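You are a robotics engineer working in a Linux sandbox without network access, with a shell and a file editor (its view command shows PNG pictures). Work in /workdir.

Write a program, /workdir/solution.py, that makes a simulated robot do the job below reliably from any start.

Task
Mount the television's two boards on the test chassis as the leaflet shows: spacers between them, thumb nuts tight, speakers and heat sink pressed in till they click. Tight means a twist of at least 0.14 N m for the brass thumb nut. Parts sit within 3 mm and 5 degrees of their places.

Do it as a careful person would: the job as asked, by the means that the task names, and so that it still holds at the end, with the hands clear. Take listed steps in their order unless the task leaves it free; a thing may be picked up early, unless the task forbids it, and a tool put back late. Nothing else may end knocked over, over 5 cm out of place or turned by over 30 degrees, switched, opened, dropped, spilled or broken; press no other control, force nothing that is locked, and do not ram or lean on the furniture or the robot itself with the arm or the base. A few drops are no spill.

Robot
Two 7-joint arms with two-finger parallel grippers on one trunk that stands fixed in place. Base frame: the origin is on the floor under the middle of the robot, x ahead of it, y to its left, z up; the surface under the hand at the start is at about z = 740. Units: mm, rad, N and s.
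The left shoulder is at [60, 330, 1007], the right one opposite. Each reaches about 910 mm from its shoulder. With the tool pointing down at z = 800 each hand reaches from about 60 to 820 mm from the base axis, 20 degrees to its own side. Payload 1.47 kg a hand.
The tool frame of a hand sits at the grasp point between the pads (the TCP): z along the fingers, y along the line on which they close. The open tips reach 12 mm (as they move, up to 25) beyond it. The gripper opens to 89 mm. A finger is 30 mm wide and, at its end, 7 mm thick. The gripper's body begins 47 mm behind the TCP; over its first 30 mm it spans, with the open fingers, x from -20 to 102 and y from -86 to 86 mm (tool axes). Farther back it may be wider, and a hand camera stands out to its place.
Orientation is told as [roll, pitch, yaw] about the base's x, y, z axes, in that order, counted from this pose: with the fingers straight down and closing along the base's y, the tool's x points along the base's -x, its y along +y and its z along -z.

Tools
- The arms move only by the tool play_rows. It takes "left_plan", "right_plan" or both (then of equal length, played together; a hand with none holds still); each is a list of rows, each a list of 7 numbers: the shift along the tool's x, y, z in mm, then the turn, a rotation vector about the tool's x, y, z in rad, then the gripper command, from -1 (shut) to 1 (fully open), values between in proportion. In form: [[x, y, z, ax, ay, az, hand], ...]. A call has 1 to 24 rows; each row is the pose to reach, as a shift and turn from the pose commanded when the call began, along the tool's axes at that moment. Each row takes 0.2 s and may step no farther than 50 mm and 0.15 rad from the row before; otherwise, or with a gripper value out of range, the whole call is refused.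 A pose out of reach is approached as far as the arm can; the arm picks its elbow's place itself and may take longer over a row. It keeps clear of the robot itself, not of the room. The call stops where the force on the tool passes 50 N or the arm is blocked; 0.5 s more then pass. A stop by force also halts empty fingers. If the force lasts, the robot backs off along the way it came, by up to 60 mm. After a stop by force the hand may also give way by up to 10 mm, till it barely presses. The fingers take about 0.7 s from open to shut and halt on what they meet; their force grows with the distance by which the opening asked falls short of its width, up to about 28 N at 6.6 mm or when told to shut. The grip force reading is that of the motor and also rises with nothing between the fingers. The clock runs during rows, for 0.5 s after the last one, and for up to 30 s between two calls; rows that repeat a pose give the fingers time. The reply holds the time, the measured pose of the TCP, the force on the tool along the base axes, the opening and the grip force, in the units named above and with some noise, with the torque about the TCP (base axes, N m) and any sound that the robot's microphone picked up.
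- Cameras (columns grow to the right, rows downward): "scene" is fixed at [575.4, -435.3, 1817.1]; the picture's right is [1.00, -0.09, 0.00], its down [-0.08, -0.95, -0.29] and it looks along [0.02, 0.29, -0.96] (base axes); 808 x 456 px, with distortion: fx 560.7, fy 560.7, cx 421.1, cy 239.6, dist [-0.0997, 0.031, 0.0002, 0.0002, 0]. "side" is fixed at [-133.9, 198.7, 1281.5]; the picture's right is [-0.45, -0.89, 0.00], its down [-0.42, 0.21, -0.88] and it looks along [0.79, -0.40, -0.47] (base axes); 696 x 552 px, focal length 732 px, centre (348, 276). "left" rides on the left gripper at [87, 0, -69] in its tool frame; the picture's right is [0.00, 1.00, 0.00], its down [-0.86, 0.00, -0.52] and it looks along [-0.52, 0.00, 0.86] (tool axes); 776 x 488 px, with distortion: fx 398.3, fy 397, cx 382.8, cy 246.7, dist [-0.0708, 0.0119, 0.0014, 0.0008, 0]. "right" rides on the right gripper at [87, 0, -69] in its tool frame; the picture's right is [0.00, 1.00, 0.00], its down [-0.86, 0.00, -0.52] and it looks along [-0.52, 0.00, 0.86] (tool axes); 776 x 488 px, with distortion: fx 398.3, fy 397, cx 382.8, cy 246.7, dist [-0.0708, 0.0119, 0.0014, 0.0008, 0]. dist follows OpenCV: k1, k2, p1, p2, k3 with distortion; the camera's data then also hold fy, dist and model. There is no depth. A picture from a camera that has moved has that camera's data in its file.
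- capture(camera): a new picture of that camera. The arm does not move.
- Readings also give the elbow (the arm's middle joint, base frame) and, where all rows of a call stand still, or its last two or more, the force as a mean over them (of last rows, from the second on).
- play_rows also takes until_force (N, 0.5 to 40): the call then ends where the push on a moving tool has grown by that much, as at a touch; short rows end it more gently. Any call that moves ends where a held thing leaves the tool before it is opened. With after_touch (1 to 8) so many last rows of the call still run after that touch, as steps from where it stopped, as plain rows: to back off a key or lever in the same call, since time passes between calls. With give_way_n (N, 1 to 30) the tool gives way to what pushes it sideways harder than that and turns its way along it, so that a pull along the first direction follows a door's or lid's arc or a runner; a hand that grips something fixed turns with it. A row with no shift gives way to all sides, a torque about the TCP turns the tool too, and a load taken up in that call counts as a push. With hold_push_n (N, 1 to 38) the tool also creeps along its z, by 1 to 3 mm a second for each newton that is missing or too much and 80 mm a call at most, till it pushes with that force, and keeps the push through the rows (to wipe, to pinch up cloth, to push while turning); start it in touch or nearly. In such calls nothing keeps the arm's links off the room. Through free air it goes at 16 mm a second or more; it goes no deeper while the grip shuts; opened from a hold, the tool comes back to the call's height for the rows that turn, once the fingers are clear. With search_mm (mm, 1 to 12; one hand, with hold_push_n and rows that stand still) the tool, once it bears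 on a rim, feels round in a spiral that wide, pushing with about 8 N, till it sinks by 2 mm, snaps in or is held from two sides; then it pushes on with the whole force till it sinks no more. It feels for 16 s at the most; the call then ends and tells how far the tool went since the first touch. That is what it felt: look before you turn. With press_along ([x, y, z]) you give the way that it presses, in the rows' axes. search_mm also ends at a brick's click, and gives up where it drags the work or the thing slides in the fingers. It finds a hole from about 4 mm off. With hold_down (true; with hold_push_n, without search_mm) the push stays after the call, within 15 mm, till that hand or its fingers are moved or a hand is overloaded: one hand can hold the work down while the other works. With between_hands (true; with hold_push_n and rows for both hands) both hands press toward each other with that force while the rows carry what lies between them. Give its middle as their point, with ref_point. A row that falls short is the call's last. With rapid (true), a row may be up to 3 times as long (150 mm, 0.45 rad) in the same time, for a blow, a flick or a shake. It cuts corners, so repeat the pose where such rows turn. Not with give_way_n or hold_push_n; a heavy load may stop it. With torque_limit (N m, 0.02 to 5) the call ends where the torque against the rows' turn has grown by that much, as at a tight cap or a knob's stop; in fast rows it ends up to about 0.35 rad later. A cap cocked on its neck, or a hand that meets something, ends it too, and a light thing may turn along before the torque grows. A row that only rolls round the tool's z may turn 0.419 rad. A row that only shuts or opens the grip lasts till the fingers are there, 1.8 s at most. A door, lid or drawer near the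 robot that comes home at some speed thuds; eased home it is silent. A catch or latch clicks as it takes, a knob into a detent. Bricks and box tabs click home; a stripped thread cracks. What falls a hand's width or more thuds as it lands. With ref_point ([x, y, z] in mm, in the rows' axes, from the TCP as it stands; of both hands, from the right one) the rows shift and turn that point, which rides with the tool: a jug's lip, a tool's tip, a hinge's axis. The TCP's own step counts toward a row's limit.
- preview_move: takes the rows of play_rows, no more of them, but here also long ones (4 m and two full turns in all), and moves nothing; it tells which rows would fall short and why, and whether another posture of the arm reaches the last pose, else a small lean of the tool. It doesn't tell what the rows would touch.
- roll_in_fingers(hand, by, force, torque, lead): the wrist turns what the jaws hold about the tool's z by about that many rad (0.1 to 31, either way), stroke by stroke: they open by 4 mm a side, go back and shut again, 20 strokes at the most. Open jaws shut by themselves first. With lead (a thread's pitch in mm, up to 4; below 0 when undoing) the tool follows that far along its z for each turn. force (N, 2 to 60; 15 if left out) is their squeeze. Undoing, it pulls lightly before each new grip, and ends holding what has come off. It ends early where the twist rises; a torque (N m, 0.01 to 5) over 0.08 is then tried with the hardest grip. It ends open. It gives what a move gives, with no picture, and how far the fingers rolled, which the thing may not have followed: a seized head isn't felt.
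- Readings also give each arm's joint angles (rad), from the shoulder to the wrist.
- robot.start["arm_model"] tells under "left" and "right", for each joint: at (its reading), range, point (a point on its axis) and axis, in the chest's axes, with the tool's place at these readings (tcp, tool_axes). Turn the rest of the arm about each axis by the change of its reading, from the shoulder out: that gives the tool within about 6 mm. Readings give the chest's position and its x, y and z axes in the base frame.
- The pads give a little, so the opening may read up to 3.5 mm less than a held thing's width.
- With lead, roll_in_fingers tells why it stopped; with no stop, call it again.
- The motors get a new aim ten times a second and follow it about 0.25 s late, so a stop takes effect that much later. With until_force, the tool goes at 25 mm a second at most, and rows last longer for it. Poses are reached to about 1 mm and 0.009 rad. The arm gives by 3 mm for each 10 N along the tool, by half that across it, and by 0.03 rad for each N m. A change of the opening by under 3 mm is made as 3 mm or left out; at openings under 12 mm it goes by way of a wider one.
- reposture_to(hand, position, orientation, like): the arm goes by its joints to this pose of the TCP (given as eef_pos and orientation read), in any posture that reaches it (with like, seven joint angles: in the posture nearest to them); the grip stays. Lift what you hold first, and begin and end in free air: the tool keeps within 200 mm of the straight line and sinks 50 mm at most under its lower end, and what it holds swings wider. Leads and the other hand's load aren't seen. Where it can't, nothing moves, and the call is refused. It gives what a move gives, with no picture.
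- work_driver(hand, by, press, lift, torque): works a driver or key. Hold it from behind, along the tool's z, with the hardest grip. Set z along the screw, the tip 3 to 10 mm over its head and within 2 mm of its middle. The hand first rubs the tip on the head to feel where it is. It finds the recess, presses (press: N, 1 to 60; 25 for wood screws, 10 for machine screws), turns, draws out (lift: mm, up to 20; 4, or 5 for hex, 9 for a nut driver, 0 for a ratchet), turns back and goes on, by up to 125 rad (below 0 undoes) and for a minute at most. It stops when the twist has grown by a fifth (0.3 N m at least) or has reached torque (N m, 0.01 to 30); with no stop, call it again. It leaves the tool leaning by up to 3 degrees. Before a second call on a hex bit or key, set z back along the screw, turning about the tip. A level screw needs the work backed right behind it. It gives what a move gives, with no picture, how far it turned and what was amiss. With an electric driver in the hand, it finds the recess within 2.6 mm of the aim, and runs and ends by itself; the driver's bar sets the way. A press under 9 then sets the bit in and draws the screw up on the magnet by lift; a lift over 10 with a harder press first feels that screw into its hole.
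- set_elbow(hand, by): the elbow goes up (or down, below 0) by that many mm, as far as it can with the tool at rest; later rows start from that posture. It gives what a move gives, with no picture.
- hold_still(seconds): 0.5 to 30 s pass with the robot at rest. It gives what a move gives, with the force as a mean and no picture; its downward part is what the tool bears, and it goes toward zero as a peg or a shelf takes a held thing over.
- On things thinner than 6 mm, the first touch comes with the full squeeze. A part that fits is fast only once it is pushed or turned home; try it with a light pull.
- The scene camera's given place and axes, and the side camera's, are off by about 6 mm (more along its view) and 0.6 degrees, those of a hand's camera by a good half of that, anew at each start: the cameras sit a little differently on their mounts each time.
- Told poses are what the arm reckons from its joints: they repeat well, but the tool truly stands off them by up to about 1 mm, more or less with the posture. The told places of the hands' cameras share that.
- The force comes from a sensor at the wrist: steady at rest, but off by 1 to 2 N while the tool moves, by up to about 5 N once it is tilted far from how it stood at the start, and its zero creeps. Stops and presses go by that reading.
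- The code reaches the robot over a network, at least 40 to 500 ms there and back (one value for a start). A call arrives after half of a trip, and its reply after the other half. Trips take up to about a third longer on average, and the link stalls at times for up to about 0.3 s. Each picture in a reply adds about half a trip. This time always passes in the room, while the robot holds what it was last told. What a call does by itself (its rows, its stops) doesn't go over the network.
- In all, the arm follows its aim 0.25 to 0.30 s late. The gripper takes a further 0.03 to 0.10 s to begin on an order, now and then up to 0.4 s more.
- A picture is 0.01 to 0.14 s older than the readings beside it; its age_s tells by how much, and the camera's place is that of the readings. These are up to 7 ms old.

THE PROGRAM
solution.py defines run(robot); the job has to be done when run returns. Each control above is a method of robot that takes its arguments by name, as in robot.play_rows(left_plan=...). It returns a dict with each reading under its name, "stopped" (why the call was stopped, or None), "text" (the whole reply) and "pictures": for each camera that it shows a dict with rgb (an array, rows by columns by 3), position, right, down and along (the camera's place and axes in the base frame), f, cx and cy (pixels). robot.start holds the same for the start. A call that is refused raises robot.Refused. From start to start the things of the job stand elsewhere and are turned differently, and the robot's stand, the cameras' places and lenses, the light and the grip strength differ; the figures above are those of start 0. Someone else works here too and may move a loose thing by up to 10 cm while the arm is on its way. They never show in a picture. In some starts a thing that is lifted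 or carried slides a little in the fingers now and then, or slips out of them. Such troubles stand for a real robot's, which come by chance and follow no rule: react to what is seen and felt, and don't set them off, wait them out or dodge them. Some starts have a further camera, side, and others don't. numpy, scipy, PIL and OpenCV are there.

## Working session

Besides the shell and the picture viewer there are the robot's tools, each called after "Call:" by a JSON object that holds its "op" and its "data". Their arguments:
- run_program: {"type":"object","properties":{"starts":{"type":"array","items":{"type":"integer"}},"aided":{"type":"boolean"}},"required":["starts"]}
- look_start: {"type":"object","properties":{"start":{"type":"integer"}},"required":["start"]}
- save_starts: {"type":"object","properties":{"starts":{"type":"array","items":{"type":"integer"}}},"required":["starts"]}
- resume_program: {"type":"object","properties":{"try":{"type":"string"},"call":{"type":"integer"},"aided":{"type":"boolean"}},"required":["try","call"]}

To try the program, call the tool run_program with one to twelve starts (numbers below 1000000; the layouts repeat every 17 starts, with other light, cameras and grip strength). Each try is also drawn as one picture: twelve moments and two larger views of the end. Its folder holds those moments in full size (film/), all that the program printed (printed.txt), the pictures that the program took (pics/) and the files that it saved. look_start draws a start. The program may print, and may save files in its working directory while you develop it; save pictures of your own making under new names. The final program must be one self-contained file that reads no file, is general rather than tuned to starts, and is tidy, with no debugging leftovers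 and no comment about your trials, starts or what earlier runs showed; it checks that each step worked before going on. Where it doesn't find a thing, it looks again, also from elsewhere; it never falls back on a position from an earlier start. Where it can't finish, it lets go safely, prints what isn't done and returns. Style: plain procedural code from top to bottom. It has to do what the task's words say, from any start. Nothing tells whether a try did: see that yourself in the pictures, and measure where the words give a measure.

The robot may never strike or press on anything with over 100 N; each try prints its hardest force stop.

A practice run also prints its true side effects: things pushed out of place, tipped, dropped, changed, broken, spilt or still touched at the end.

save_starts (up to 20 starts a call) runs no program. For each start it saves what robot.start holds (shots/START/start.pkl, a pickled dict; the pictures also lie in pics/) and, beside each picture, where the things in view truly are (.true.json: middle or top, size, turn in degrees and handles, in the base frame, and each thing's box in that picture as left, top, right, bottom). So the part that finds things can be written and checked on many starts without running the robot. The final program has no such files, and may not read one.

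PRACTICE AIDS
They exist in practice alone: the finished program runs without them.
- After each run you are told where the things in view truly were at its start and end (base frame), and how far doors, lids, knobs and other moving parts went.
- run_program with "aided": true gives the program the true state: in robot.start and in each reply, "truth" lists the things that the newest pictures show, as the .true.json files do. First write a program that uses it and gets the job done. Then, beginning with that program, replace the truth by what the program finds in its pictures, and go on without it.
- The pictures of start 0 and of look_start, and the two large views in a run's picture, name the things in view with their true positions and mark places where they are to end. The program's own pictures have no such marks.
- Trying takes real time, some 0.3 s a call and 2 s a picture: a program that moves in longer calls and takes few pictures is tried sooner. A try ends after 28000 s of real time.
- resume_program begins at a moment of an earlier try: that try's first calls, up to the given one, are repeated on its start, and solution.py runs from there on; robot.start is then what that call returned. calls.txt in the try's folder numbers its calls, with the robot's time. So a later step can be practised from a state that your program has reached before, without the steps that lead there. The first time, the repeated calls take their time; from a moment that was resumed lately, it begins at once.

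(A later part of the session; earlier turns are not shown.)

Call:
{"op": "run_program", "data": {"starts": [63,64,66,75,57,110,107,72], "aided": true}}

```text
start 63: the program ran to its end; ended at 128 s after 61 calls; force stops 0; side effects: none; picture: runs/034_start63/film.png
truly, at the start (base frame, mm): steel test chassis middle [482.0, -163.0, 771.0], turned -90.0 degrees; orange television supply board middle [362.0, -495.0, 771.0], turned -91.0 degrees; green television signal board middle [508.0, -497.0, 770.0], turned -91.0 degrees; white nylon spacer middle [460.0, 123.0, 761.0], turned -91.0 degrees; white nylon spacer middle [458.0, 31.0, 761.0], turned -91.0 degrees; white nylon spacer middle [410.0, 124.0, 761.0], turned -91.0 degrees; white nylon spacer middle [408.0, 32.0, 761.0], turned -91.0 degrees; brass thumb nut middle [409.0, 78.0, 754.0], turned -91.0 degrees; brass thumb nut middle [357.0, 125.0, 754.0], turned -91.0 degrees; brass thumb nut middle [356.0, 79.0, 754.0], turned -91.0 degrees; brass thumb nut middle [374.0, 15.0, 754.0], turned -70.0 degrees; finned heat sink middle [459.0, 77.0, 756.0], turned -91.0 degrees; black oblong speaker middle [542.0, 110.0, 759.0], turned -91.0 degrees; black oblong speaker middle [540.0, 40.0, 759.0], turned -91.0 degrees; pegged parts board middle [459.0, 77.0, 748.0], turned -91.0 degrees; red t-shirt middle [741.0, 89.0, 772.0], its own corners (two of the hem, then the upper outer ends) [[737.0, 168.0, 741.0], [745.0, 96.0, 741.0], [643.0, 40.0, 741.0], [818.0, 144.0, 741.0]], the middle of its top edge [719.0, 6.0, 745.0], 20% lying open
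truly, at the end (base frame, mm): steel test chassis middle [482.0, -163.0, 771.0], turned -90.0 degrees; orange television supply board middle [362.0, -495.0, 771.0], turned -91.0 degrees; green television signal board middle [508.0, -497.0, 770.0], turned -91.0 degrees; white nylon spacer middle [460.0, 123.0, 761.0], turned -91.0 degrees; white nylon spacer middle [458.0, 31.0, 761.0], turned -91.0 degrees; white nylon spacer middle [410.0, 124.0, 761.0], turned -91.0 degrees; white nylon spacer middle [408.0, 32.0, 761.0], turned -91.0 degrees; brass thumb nut middle [409.0, 78.0, 754.0], turned -91.0 degrees; brass thumb nut middle [357.0, 125.0, 754.0], turned -91.0 degrees; brass thumb nut middle [356.0, 79.0, 754.0], turned -91.0 degrees; brass thumb nut middle [374.0, 15.0, 754.0], turned -70.0 degrees; finned heat sink middle [459.0, 77.0, 756.0], turned -91.0 degrees; black oblong speaker middle [337.0, -135.0, 785.0], turned -89.0 degrees; black oblong speaker middle [540.0, 40.0, 759.0], turned -91.0 degrees; pegged parts board middle [459.0, 77.0, 748.0], turned -91.0 degrees; ribbed board rest middle [435.0, -496.0, 750.0], turned -91.0 degrees
aim[2, 3]), hand, step=20)
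    ~~~~^^^^^^^^^^^^^^^^^^^^^^^^^^^^^^^^^^^^^^^^^^^^^^^^^^^^^
  File "solution.py", line 582, in move
    raise Trouble(f"the {hand} arm can't reach {goal[:3, 3].round()}")
<run_path>.Trouble: the right arm can't reach [ 289. -136.  910.]

During handling of the above exception, another exception occurred:

Traceback (most recent call last):
  File "solution.py", line 1303, in run
    try: _run(robot)
         ~~~~^^^^^^^
  File "solution.py", line 1332, in _run
    print('TROUBLE',e); rig['held']=None; rise(rig,865)
                                          ~~~~^^^^^^^^^
  File "solution.py", line 594, in rise
    move(rig, raised(aim, height - aim[2, 3]), hand, step=20)
    ~~~~^^^^^^^^^^^^^^^^^^^^^^^^^^^^^^^^^^^^^^^^^^^^^^^^^^^^^
  File "solution.py", line 582, in move
    raise Trouble(f"the {hand} arm can't reach {goal[:3, 3].round()}")
<run_path>.Trouble: the right arm can't reach [ 289. -136.  865.]
Traceback (most recent call last):
  File "solution.py", line 1319, in _run
    travel(rig,grip_pose(form,spot@frame(z=45),-.3)); assert close_on(rig,form,spot,-.3); set_down(rig,spot,(turn,0,0))
                                                                                          ~~~~~~~~^^^^^^^^^^^^^^^^^^^^^
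  File "solution.py", line 1268, in g
    r=f(*a,**k)
  File "solution.py", line 934, in set_down
    rise(rig, above[2, 3])
    ~~~~^^^^^^^^^^^^^^^^^^
  File "solution.py", line 594, in rise
    move(rig, raised(aim, height - aim[2, 3]), hand, step=20)
    ~~~~^^^^^^^^^^^^^^^^^^^^^^^^^^^^^^^^^^^^^^^^^^^^^^^^^^^^^
  File "solution.py", line 582, in move
    raise Trouble(f"the {hand} arm can't reach {goal[:3, 3].round()}")
<run_path>.Trouble: the right arm can't reach [ 289. -136.  910.]

During handling of the above exception, another exception occurred:

Traceback (most recent call last):
  File "solution.py", line 1303, in run
    try: _run(robot)
         ~~~~^^^^^^^
  File "solution.py", line 1332, in _run
    print('TROUBLE',e); rig['held']=None; rise(rig,865)
                                          ~~~~^^^^^^^^^
  File "solution.py", line 594, in rise
    move(rig, raised(aim, height - aim[2, 3]), hand, step=20)
    ~~~~^^^^^^^^^^^^^^^^^^^^^^^^^^^^^^^^^^^^^^^^^^^^^^^^^^^^^
  File "solution.py", line 582, in move
    raise Trouble(f"the {hand} arm can't reach {goal[:3, 3].round()}")
<run_path>.Trouble: the right arm can't reach [ 289. -136.  865.]

table 739.58 cpu 20 views 8 real 189 Fri Dec 25 19:18:24 2026

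start 64: the program ran to its end; ended at 521 s after 204 calls; force stops 0; side effects: none; picture: runs/034_start64/film.png
truly, at the start (base frame, mm): steel test chassis middle [691.0, 21.0, 771.0], turned -40.0 degrees; orange television supply board middle [825.0, -303.0, 771.0], turned -39.0 degrees; green television signal board middle [916.0, -189.0, 770.0], turned -39.0 degrees; white nylon spacer middle [452.0, 199.0, 761.0], turned -45.0 degrees; white nylon spacer middle [536.0, 132.0, 761.0], turned 67.0 degrees; white nylon spacer middle [416.0, 163.0, 761.0], turned -45.0 degrees; white nylon spacer middle [482.0, 98.0, 761.0], turned -45.0 degrees; brass thumb nut middle [449.0, 131.0, 754.0], turned -45.0 degrees; brass thumb nut middle [379.0, 126.0, 754.0], turned -45.0 degrees; brass thumb nut middle [412.0, 93.0, 754.0], turned -45.0 degrees; brass thumb nut middle [455.0, 47.0, 754.0], turned -67.0 degrees; finned heat sink middle [484.0, 166.0, 756.0], turned -45.0 degrees; black oblong speaker middle [518.0, 249.0, 759.0], turned -45.0 degrees; black oblong speaker middle [567.0, 199.0, 759.0], turned -45.0 degrees; pegged parts board middle [484.0, 166.0, 748.0], turned -45.0 degrees; red t-shirt middle [673.0, 375.0, 772.0], its own corners (two of the hem, then the upper outer ends) [[614.0, 428.0, 741.0], [671.0, 383.0, 741.0], [639.0, 271.0, 741.0], [689.0, 468.0, 741.0]], the middle of its top edge [717.0, 300.0, 745.0], 20% lying open
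truly, at the end (base frame, mm): steel test chassis middle [690.0, 20.0, 771.0], turned -40.0 degrees; orange television supply board middle [825.0, -303.0, 771.0], turned -39.0 degrees; green television signal board middle [916.0, -189.0, 770.0], turned -39.0 degrees; white nylon spacer middle [452.0, 199.0, 761.0], turned -45.0 degrees; white nylon spacer middle [536.0, 132.0, 761.0], turned 67.0 degrees; white nylon spacer middle [416.0, 163.0, 761.0], turned -45.0 degrees; white nylon spacer middle [482.0, 98.0, 761.0], turned -45.0 degrees; brass thumb nut middle [449.0, 131.0, 754.0], turned -45.0 degrees; brass thumb nut middle [379.0, 126.0, 754.0], turned -45.0 degrees; brass thumb nut middle [412.0, 93.0, 754.0], turned -45.0 degrees; brass thumb nut middle [455.0, 47.0, 754.0], turned -67.0 degrees; finned heat sink middle [484.0, 166.0, 756.0], turned -45.0 degrees; black oblong speaker middle [597.0, 99.0, 760.0], turned -40.0 degrees; black oblong speaker middle [784.0, -58.0, 760.0], turned -40.0 degrees; television leaflet middle [926.0, 132.0, 873.0], turned -44.0 degrees; ribbed board rest middle [870.0, -246.0, 750.0], turned -39.0 degrees
truly, parts that move: door turns from 0 (shut) to 100 (open) degrees: 0 at the start, 0 to 0 on the way, 0 at the end
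speakers done
table 739.48 cpu 194 views 24 real 997 Fri Dec 25 19:18:27 2026

start 66: the program ran to its end; ended at 540 s after 203 calls; force stops 0; side effects: none; picture: runs/034_start66/film.png
truly, at the start (base frame, mm): steel test chassis middle [691.0, -149.0, 771.0], turned -47.0 degrees; orange television supply board middle [843.0, -429.0, 771.0], turned -42.0 degrees; green television signal board middle [940.0, -320.0, 770.0], turned -42.0 degrees; white nylon spacer middle [456.0, 52.0, 761.0], turned -48.0 degrees; white nylon spacer middle [508.0, -25.0, 761.0], turned -82.0 degrees; white nylon spacer middle [419.0, 19.0, 761.0], turned -48.0 degrees; white nylon spacer middle [480.0, -50.0, 761.0], turned -48.0 degrees; brass thumb nut middle [449.0, -15.0, 754.0], turned -48.0 degrees; brass thumb nut middle [379.0, -16.0, 754.0], turned -48.0 degrees; brass thumb nut middle [410.0, -50.0, 754.0], turned -48.0 degrees; brass thumb nut middle [443.0, -105.0, 754.0], turned -79.0 degrees; finned heat sink middle [487.0, 18.0, 756.0], turned -48.0 degrees; black oblong speaker middle [525.0, 99.0, 759.0], turned -48.0 degrees; black oblong speaker middle [571.0, 46.0, 759.0], turned -48.0 degrees; pegged parts board middle [487.0, 18.0, 748.0], turned -48.0 degrees; red t-shirt middle [673.0, 234.0, 772.0], its own corners (two of the hem, then the upper outer ends) [[614.0, 286.0, 741.0], [671.0, 241.0, 741.0], [639.0, 129.0, 741.0], [689.0, 327.0, 741.0]], the middle of its top edge [717.0, 158.0, 745.0], 20% lying open
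truly, at the end (base frame, mm): steel test chassis middle [690.0, -150.0, 771.0], turned -47.0 degrees; orange television supply board middle [843.0, -429.0, 771.0], turned -42.0 degrees; green television signal board middle [940.0, -320.0, 770.0], turned -42.0 degrees; white nylon spacer middle [456.0, 52.0, 761.0], turned -48.0 degrees; white nylon spacer middle [508.0, -25.0, 761.0], turned -82.0 degrees; white nylon spacer middle [419.0, 19.0, 761.0], turned -48.0 degrees; white nylon spacer middle [480.0, -50.0, 761.0], turned -48.0 degrees; brass thumb nut middle [449.0, -15.0, 754.0], turned -48.0 degrees; brass thumb nut middle [379.0, -16.0, 754.0], turned -48.0 degrees; brass thumb nut middle [410.0, -50.0, 754.0], turned -48.0 degrees; brass thumb nut middle [443.0, -105.0, 754.0], turned -79.0 degrees; finned heat sink middle [487.0, 18.0, 756.0], turned -48.0 degrees; black oblong speaker middle [607.0, -60.0, 760.0], turned -46.0 degrees; black oblong speaker middle [773.0, -239.0, 760.0], turned -47.0 degrees; ribbed board rest middle [892.0, -375.0, 750.0], turned -42.0 degrees; television leaflet middle [910.0, -2.0, 873.0], turned -46.0 degrees
truly, parts that move: door turns from 0 (shut) to 100 (open) degrees: 0 at the start, 0 to 0 on the way, 0 at the end
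speakers done
table 740.28 cpu 208 views 25 real 1002 Fri Dec 25 19:17:52 2026

start 75: the program ran to its end; ended at 612 s after 208 calls; force stops 0; side effects: none; picture: runs/034_start75/film.png
truly, at the start (base frame, mm): steel test chassis middle [653.0, -35.0, 771.0], turned -56.0 degrees; orange television supply board middle [810.0, -343.0, 771.0], turned -37.0 degrees; green television signal board middle [898.0, -226.0, 770.0], turned -37.0 degrees; white nylon spacer middle [416.0, 163.0, 761.0], turned -45.0 degrees; white nylon spacer middle [480.0, 87.0, 761.0], turned -124.0 degrees; white nylon spacer middle [381.0, 128.0, 761.0], turned -45.0 degrees; white nylon spacer middle [429.0, 61.0, 761.0], turned 164.0 degrees; brass thumb nut middle [414.0, 95.0, 754.0], turned -45.0 degrees; brass thumb nut middle [328.0, 88.0, 754.0], turned 53.0 degrees; brass thumb nut middle [376.0, 58.0, 754.0], turned -45.0 degrees; brass thumb nut middle [409.0, 25.0, 754.0], turned -45.0 degrees; finned heat sink middle [449.0, 131.0, 756.0], turned -45.0 degrees; black oblong speaker middle [482.0, 214.0, 759.0], turned -45.0 degrees; black oblong speaker middle [532.0, 164.0, 759.0], turned -45.0 degrees; red t-shirt middle [638.0, 340.0, 772.0], its own corners (two of the hem, then the upper outer ends) [[579.0, 392.0, 741.0], [636.0, 347.0, 741.0], [603.0, 235.0, 741.0], [654.0, 433.0, 741.0]], the middle of its top edge [681.0, 265.0, 745.0], 20% lying open; pegged parts board middle [449.0, 131.0, 748.0], turned -45.0 degrees
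truly, at the end (base frame, mm): steel test chassis middle [651.0, -38.0, 771.0], turned -56.0 degrees; orange television supply board middle [810.0, -343.0, 771.0], turned -37.0 degrees; green television signal board middle [898.0, -226.0, 770.0], turned -37.0 degrees; white nylon spacer middle [416.0, 163.0, 761.0], turned -45.0 degrees; white nylon spacer middle [480.0, 87.0, 761.0], turned -124.0 degrees; white nylon spacer middle [381.0, 128.0, 761.0], turned -45.0 degrees; white nylon spacer middle [429.0, 61.0, 761.0], turned 164.0 degrees; brass thumb nut middle [414.0, 95.0, 754.0], turned -45.0 degrees; brass thumb nut middle [328.0, 88.0, 754.0], turned 53.0 degrees; brass thumb nut middle [376.0, 58.0, 754.0], turned -45.0 degrees; brass thumb nut middle [409.0, 25.0, 754.0], turned -45.0 degrees; finned heat sink middle [449.0, 131.0, 756.0], turned -45.0 degrees; black oblong speaker middle [583.0, 64.0, 760.0], turned -57.0 degrees; black oblong speaker middle [719.0, -139.0, 760.0], turned -56.0 degrees; ribbed board rest middle [854.0, -285.0, 750.0], turned -37.0 degrees; television leaflet middle [892.0, 83.0, 873.0], turned -48.0 degrees
truly, parts that move: door turns from 0 (shut) to 100 (open) degrees: 0 at the start, 0 to 0 on the way, 0 at the end
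speakers done
table 740.48 cpu 213 views 25 real 1136 Fri Dec 25 19:17:51 2026

start 57: the program ran to its end; ended at 235 s after 96 calls; force stops 0; side effects: tv speaker0 is still touched; picture: runs/034_start57/film.png
truly, at the start (base frame, mm): steel test chassis middle [719.0, -47.0, 771.0], turned -40.0 degrees; orange television supply board middle [816.0, -357.0, 771.0], turned -41.0 degrees; green television signal board middle [912.0, -247.0, 770.0], turned -41.0 degrees; white nylon spacer middle [452.0, 128.0, 761.0], turned -45.0 degrees; white nylon spacer middle [510.0, 59.0, 761.0], turned 12.0 degrees; white nylon spacer middle [416.0, 93.0, 761.0], turned -45.0 degrees; white nylon spacer middle [482.0, 28.0, 761.0], turned -45.0 degrees; brass thumb nut middle [449.0, 60.0, 754.0], turned -45.0 degrees; brass thumb nut middle [379.0, 55.0, 754.0], turned -45.0 degrees; brass thumb nut middle [412.0, 23.0, 754.0], turned -45.0 degrees; brass thumb nut middle [444.0, -10.0, 754.0], turned -45.0 degrees; finned heat sink middle [484.0, 95.0, 756.0], turned -45.0 degrees; black oblong speaker middle [518.0, 178.0, 759.0], turned -45.0 degrees; black oblong speaker middle [586.0, 134.0, 759.0], turned 3.0 degrees; pegged parts board middle [484.0, 95.0, 748.0], turned -45.0 degrees; red t-shirt middle [673.0, 304.0, 772.0], its own corners (two of the hem, then the upper outer ends) [[614.0, 357.0, 741.0], [671.0, 312.0, 741.0], [639.0, 200.0, 741.0], [689.0, 397.0, 741.0]], the middle of its top edge [717.0, 229.0, 745.0], 20% lying open
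truly, at the end (base frame, mm): steel test chassis middle [719.0, -47.0, 771.0], turned -40.0 degrees; orange television supply board middle [816.0, -357.0, 771.0], turned -41.0 degrees; green television signal board middle [912.0, -247.0, 770.0], turned -41.0 degrees; white nylon spacer middle [452.0, 128.0, 761.0], turned -45.0 degrees; white nylon spacer middle [510.0, 59.0, 761.0], turned 12.0 degrees; white nylon spacer middle [416.0, 93.0, 761.0], turned -45.0 degrees; white nylon spacer middle [482.0, 28.0, 761.0], turned -45.0 degrees; brass thumb nut middle [449.0, 60.0, 754.0], turned -45.0 degrees; brass thumb nut middle [379.0, 55.0, 754.0], turned -45.0 degrees; brass thumb nut middle [412.0, 23.0, 754.0], turned -45.0 degrees; brass thumb nut middle [444.0, -10.0, 754.0], turned -45.0 degrees; finned heat sink middle [484.0, 95.0, 756.0], turned -45.0 degrees; black oblong speaker middle [784.0, -118.0, 840.0], turned -18.0 degrees; black oblong speaker middle [586.0, 134.0, 759.0], turned 3.0 degrees; ribbed board rest middle [864.0, -302.0, 750.0], turned -41.0 degrees; television leaflet middle [908.0, 69.0, 873.0], turned -48.0 degrees
truly, parts that move: door turns from 0 (shut) to 100 (open) degrees: 0 at the start, 0 to 0 on the way, 0 at the end
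TROUBLE the right arm can't reach [ 800. -139.  866.]
table 740.98 cpu 101 views 10 real 514 Fri Dec 25 19:18:22 2026

start 110: the program ran to its end; ended at 668 s after 251 calls; force stops 0; side effects: none; picture: runs/034_start110/film.png
truly, at the start (base frame, mm): steel test chassis middle [654.0, 41.0, 771.0], turned -39.0 degrees; orange television supply board middle [804.0, -233.0, 771.0], turned -46.0 degrees; green television signal board middle [908.0, -131.0, 770.0], turned -46.0 degrees; white nylon spacer middle [430.0, 231.0, 761.0], turned -47.0 degrees; white nylon spacer middle [503.0, 165.0, 761.0], turned -175.0 degrees; white nylon spacer middle [394.0, 197.0, 761.0], turned -47.0 degrees; white nylon spacer middle [456.0, 130.0, 761.0], turned -47.0 degrees; brass thumb nut middle [425.0, 163.0, 754.0], turned -47.0 degrees; brass thumb nut middle [355.0, 161.0, 754.0], turned -47.0 degrees; brass thumb nut middle [386.0, 127.0, 754.0], turned -47.0 degrees; brass thumb nut middle [428.0, 86.0, 754.0], turned -152.0 degrees; finned heat sink middle [461.0, 197.0, 756.0], turned -47.0 degrees; black oblong speaker middle [498.0, 279.0, 759.0], turned -47.0 degrees; black oblong speaker middle [545.0, 227.0, 759.0], turned -47.0 degrees; red t-shirt middle [638.0, 410.0, 772.0], its own corners (two of the hem, then the upper outer ends) [[579.0, 463.0, 741.0], [636.0, 418.0, 741.0], [603.0, 306.0, 741.0], [654.0, 503.0, 741.0]], the middle of its top edge [681.0, 335.0, 745.0], 20% lying open; pegged parts board middle [461.0, 197.0, 748.0], turned -47.0 degrees
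truly, at the end (base frame, mm): steel test chassis middle [654.0, 41.0, 771.0], turned -39.0 degrees; orange television supply board middle [804.0, -233.0, 771.0], turned -46.0 degrees; green television signal board middle [908.0, -131.0, 770.0], turned -46.0 degrees; white nylon spacer middle [430.0, 231.0, 761.0], turned -47.0 degrees; white nylon spacer middle [503.0, 165.0, 761.0], turned -175.0 degrees; white nylon spacer middle [394.0, 197.0, 761.0], turned -47.0 degrees; white nylon spacer middle [456.0, 130.0, 761.0], turned -47.0 degrees; brass thumb nut middle [425.0, 163.0, 754.0], turned -47.0 degrees; brass thumb nut middle [355.0, 161.0, 754.0], turned -47.0 degrees; brass thumb nut middle [386.0, 127.0, 754.0], turned -47.0 degrees; brass thumb nut middle [428.0, 86.0, 754.0], turned -152.0 degrees; finned heat sink middle [461.0, 197.0, 756.0], turned -47.0 degrees; black oblong speaker middle [559.0, 117.0, 760.0], turned -39.0 degrees; black oblong speaker middle [749.0, -36.0, 760.0], turned -39.0 degrees; ribbed board rest middle [856.0, -182.0, 750.0], turned -46.0 degrees; television leaflet middle [868.0, 175.0, 873.0], turned -45.0 degrees
truly, parts that move: door turns from 0 (shut) to 100 (open) degrees: 0 at the start, 0 to 0 on the way, 0 at the end
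speakers done
table 740.38 cpu 290 views 30 real 1231 Fri Dec 25 19:18:26 2026

start 107: the program ran to its end; ended at 552 s after 215 calls; force stops 0; side effects: none; picture: runs/034_start107/film.png
truly, at the start (base frame, mm): steel test chassis middle [716.0, 25.0, 771.0], turned -45.0 degrees; orange television supply board middle [820.0, -263.0, 771.0], turned -42.0 degrees; green television signal board middle [919.0, -155.0, 770.0], turned -42.0 degrees; white nylon spacer middle [445.0, 186.0, 761.0], turned -46.0 degrees; white nylon spacer middle [508.0, 119.0, 761.0], turned -46.0 degrees; white nylon spacer middle [408.0, 151.0, 761.0], turned -46.0 degrees; white nylon spacer middle [472.0, 84.0, 761.0], turned -46.0 degrees; brass thumb nut middle [440.0, 118.0, 754.0], turned -46.0 degrees; brass thumb nut middle [370.0, 115.0, 754.0], turned -46.0 degrees; brass thumb nut middle [402.0, 81.0, 754.0], turned -46.0 degrees; brass thumb nut middle [431.0, 35.0, 754.0], turned 121.0 degrees; finned heat sink middle [476.0, 152.0, 756.0], turned -46.0 degrees; black oblong speaker middle [512.0, 234.0, 759.0], turned -46.0 degrees; black oblong speaker middle [560.0, 183.0, 759.0], turned -46.0 degrees; pegged parts board middle [476.0, 152.0, 748.0], turned -46.0 degrees; red t-shirt middle [673.0, 375.0, 772.0], its own corners (two of the hem, then the upper outer ends) [[614.0, 428.0, 741.0], [671.0, 383.0, 741.0], [639.0, 271.0, 741.0], [689.0, 468.0, 741.0]], the middle of its top edge [717.0, 300.0, 745.0], 20% lying open
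truly, at the end (base frame, mm): steel test chassis middle [715.0, 24.0, 771.0], turned -44.0 degrees; orange television supply board middle [820.0, -263.0, 771.0], turned -42.0 degrees; green television signal board middle [919.0, -155.0, 770.0], turned -42.0 degrees; white nylon spacer middle [445.0, 186.0, 761.0], turned -46.0 degrees; white nylon spacer middle [508.0, 119.0, 761.0], turned -46.0 degrees; white nylon spacer middle [408.0, 151.0, 761.0], turned -46.0 degrees; white nylon spacer middle [472.0, 84.0, 761.0], turned -46.0 degrees; brass thumb nut middle [440.0, 118.0, 754.0], turned -46.0 degrees; brass thumb nut middle [370.0, 115.0, 754.0], turned -46.0 degrees; brass thumb nut middle [402.0, 81.0, 754.0], turned -46.0 degrees; brass thumb nut middle [431.0, 35.0, 754.0], turned 121.0 degrees; finned heat sink middle [476.0, 152.0, 756.0], turned -46.0 degrees; black oblong speaker middle [627.0, 108.0, 760.0], turned -44.0 degrees; black oblong speaker middle [803.0, -61.0, 760.0], turned -44.0 degrees; ribbed board rest middle [870.0, -209.0, 750.0], turned -42.0 degrees; television leaflet middle [936.0, 107.0, 873.0], turned -45.0 degrees
truly, parts that move: door turns from 0 (shut) to 100 (open) degrees: 0 at the start, 0 to 0 on the way, 0 at the end
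speakers done
table 740.38 cpu 205 views 25 real 999 Fri Dec 25 19:17:52 2026

start 72: the program ran to its end; ended at 520 s after 205 calls; force stops 0; side effects: none; picture: runs/034_start72/film.png
truly, at the start (base frame, mm): steel test chassis middle [667.0, -11.0, 771.0], turned -58.0 degrees; orange television supply board middle [801.0, -342.0, 771.0], turned -39.0 degrees; green television signal board middle [893.0, -229.0, 770.0], turned -39.0 degrees; white nylon spacer middle [416.0, 163.0, 761.0], turned -45.0 degrees; white nylon spacer middle [482.0, 98.0, 761.0], turned -45.0 degrees; white nylon spacer middle [381.0, 128.0, 761.0], turned -45.0 degrees; white nylon spacer middle [446.0, 63.0, 761.0], turned -45.0 degrees; brass thumb nut middle [414.0, 95.0, 754.0], turned -45.0 degrees; brass thumb nut middle [344.0, 91.0, 754.0], turned -45.0 degrees; brass thumb nut middle [376.0, 58.0, 754.0], turned -45.0 degrees; brass thumb nut middle [400.0, 29.0, 754.0], turned -15.0 degrees; finned heat sink middle [449.0, 131.0, 756.0], turned -45.0 degrees; black oblong speaker middle [482.0, 214.0, 759.0], turned -45.0 degrees; black oblong speaker middle [532.0, 164.0, 759.0], turned -45.0 degrees; red t-shirt middle [638.0, 340.0, 772.0], its own corners (two of the hem, then the upper outer ends) [[579.0, 392.0, 741.0], [636.0, 347.0, 741.0], [603.0, 235.0, 741.0], [654.0, 433.0, 741.0]], the middle of its top edge [681.0, 265.0, 745.0], 20% lying open; pegged parts board middle [449.0, 131.0, 748.0], turned -45.0 degrees
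truly, at the end (base frame, mm): steel test chassis middle [666.0, -13.0, 771.0], turned -57.0 degrees; orange television supply board middle [801.0, -342.0, 771.0], turned -39.0 degrees; green television signal board middle [893.0, -229.0, 770.0], turned -39.0 degrees; white nylon spacer middle [416.0, 163.0, 761.0], turned -45.0 degrees; white nylon spacer middle [482.0, 98.0, 761.0], turned -45.0 degrees; white nylon spacer middle [381.0, 128.0, 761.0], turned -45.0 degrees; white nylon spacer middle [446.0, 63.0, 761.0], turned -45.0 degrees; brass thumb nut middle [414.0, 95.0, 754.0], turned -45.0 degrees; brass thumb nut middle [344.0, 91.0, 754.0], turned -45.0 degrees; brass thumb nut middle [376.0, 58.0, 754.0], turned -45.0 degrees; brass thumb nut middle [400.0, 29.0, 754.0], turned -15.0 degrees; finned heat sink middle [449.0, 131.0, 756.0], turned -45.0 degrees; black oblong speaker middle [600.0, 90.0, 760.0], turned -57.0 degrees; black oblong speaker middle [732.0, -116.0, 760.0], turned -57.0 degrees; ribbed board rest middle [847.0, -285.0, 750.0], turned -39.0 degrees; television leaflet middle [875.0, 95.0, 873.0], turned -46.0 degrees
truly, parts that move: door turns from 0 (shut) to 100 (open) degrees: 0 at the start, 0 to 0 on the way, 0 at the end
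speakers done
table 740.48 cpu 179 views 24 real 925 Fri Dec 25 19:17:51 2026
```

```bash
cd /workdir; ls; cat build.sh; wc -l src/*; diff -r src src_033
```

```text
__pycache__
build.sh
dev_ba.py
dev_ba2.py
dev_ba3.py
dev_chgeo.py
dev_crop.py
dev_ev.py
dev_ev2.py
dev_fk.py
dev_geo.py
dev_layout.py
dev_lint.py
dev_log.py
dev_mont.py
dev_p.py
dev_rig.py
dev_run1.py
dev_t1.py
dev_t2.py
dev_t3.py
dev_t4.py
dev_t5.py
dev_util.py
dev_x1.py
dev_x2.py
dev_x3.py
dev_x4.py
devlib.py
pics
runs
shots
solution.py
src
src_022
src_023
src_024
src_026
src_027
src_031
src_033
start0
t.py
t_hand.py
trace.txt
tv.sh
v
#!/bin/sh
cat src/[a-z]_*.py "$@" > solution.py && (cd /tmp && python3 -c "import runpy; runpy.run_path('/workdir/solution.py'); print('built')")
   11 src/a_head.py
  161 src/b_models.py
   41 src/c_geom.py
  240 src/d_vision.py
  178 src/e_motion.py
  141 src/f_find.py
  347 src/g_handle.py
  128 src/h_job.py
 1247 total
diff -r src/b_models.py src_033/b_models.py
157,161c157
< SPEAKER_ON_HEAD = model("speaker", (34, 90, 22), 22, 1.0, np.pi, SPEAKER["ground"],
<                         [(box(0, 0, 34, 90), BLACK)], [outline(box(0, 0, 33.3, 89.2), 2.5, 21.2, DARK)],
<                         SPEAKER["grip"], tipped=True)
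< SPEAKER_ON_END = dict(SPEAKER_ON_HEAD, size=np.array([34.0, 22, 90]), grip=grip(0, 5, 70, np.pi / 2, 34, 46))
< LOOSE_PARTS = [SPEAKER, SPACER, NUT, HEAT_SINK, SPEAKER_ON_SIDE, SPEAKER_ON_HEAD, SPACER_ON_SIDE, NUT_ON_SIDE]
---
> LOOSE_PARTS = [SPEAKER, SPACER, NUT, HEAT_SINK, SPEAKER_ON_SIDE, SPACER_ON_SIDE, NUT_ON_SIDE]
diff -r src/d_vision.py src_033/d_vision.py
105,106c105,106
<     found, least = [], 0.3 if not thing["tipped"] else 0.45 if is_small(thing) else 0.55
<     while len(found) < most and best.max() > least:
---
>     found = []
>     while len(found) < most and best.max() > (0.45 if thing["tipped"] else 0.3):
diff -r src/f_find.py src_033/f_find.py
115c115
<             found = sorted(found, key=lambda seen: apart(seen[2], to_clear) - 150 * seen[0])
---
>             found = sorted(found, key=lambda seen: apart(seen[2], to_clear) + 15 * seen[1]["tipped"])
diff -r src/g_handle.py src_033/g_handle.py
84c84
<     rig["held"] = dict(thing=thing, pose=np.linalg.inv(tool_pose(rig)) @ pose, origin=tool_pose(rig), tilt=tilt)
---
>     rig["held"] = dict(thing=thing, pose=np.linalg.inv(tool_pose(rig)) @ pose, origin=tool_pose(rig))
120c120
<         if wanted is SPEAKER and thing["size"][2] > thing["size"][0]:
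---
>         if wanted is SPEAKER and thing["tipped"]:
147,148c147,149
< def set_down(rig, spot, turn):
<     """Set the held part down at a spot, turned by a rotation vector, and let it settle."""
---
> def stand_up(rig):
>     """Set a tipped part down, turned so far that it settles a quarter turn further on: a speaker
>     before the chassis, a small part where the speakers lay. Returns that spot."""
151c152,157
<     tool = spot @ displacement([0, 0, 0, *turn]) @ np.linalg.inv(middle)
---
>     if "cone" in thing:
>         spot = place_of(rig, "chassis") @ frame(0, -155)
>         tool = spot @ displacement([0, 0, 0, 0, -0.8 * thing["cone"], 0]) @ np.linalg.inv(middle)
>     else:
>         spot = place_of(rig, "parts board") @ frame(48, 100, PARTS_BOARD["size"][2])
>         tool = spot @ tool_frame((0, 0, 0), np.pi / 2, 1.15) @ frame(*-middle[:3, 3])
156,157c162,163
<     travel(rig, raised(tool, 60))
<     if not feel(rig, raised(tool, 25), 5, step=3):
---
>     travel(rig, raised(tool, 55))
>     if not feel(rig, raised(tool, 25), 5, step=4):
164,182d169
< 
< 
< def stand_up(rig):
<     """Turn a tipped part upright: a small one where the speakers lay, a speaker before the chassis.
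<     One that is upside down goes by way of its end. Returns the spot where the part is left."""
<     thing = rig["held"]["thing"]
<     if is_small(thing):
<         spot = place_of(rig, "parts board") @ frame(48, 100, PARTS_BOARD["size"][2])
<         set_down(rig, spot, (1.15 - rig["held"]["tilt"], 0, 0))
<         return spot
<     spot = place_of(rig, "chassis") @ frame(-30, -145)
<     set_down(rig, spot, (0, -0.8 * thing.get("cone", 0), 0))
<     if "cone" not in thing:
<         for form, turn in ((SPEAKER_ON_HEAD, np.pi / 2), (SPEAKER_ON_END, 1.4)):
<             travel(rig, grip_pose(form, spot @ frame(z=45), -0.3))
<             if not close_on(rig, form, spot, -0.3):
<                 let_go(rig, form)
<                 break
<             set_down(rig, spot, (turn, 0, 0))
316c303
<     was tipped is only stood up. Places where a part may have been left are added to the spots."""
---
>     lay on its side is only stood up. Places where a part may have been left are added to the spots."""
```

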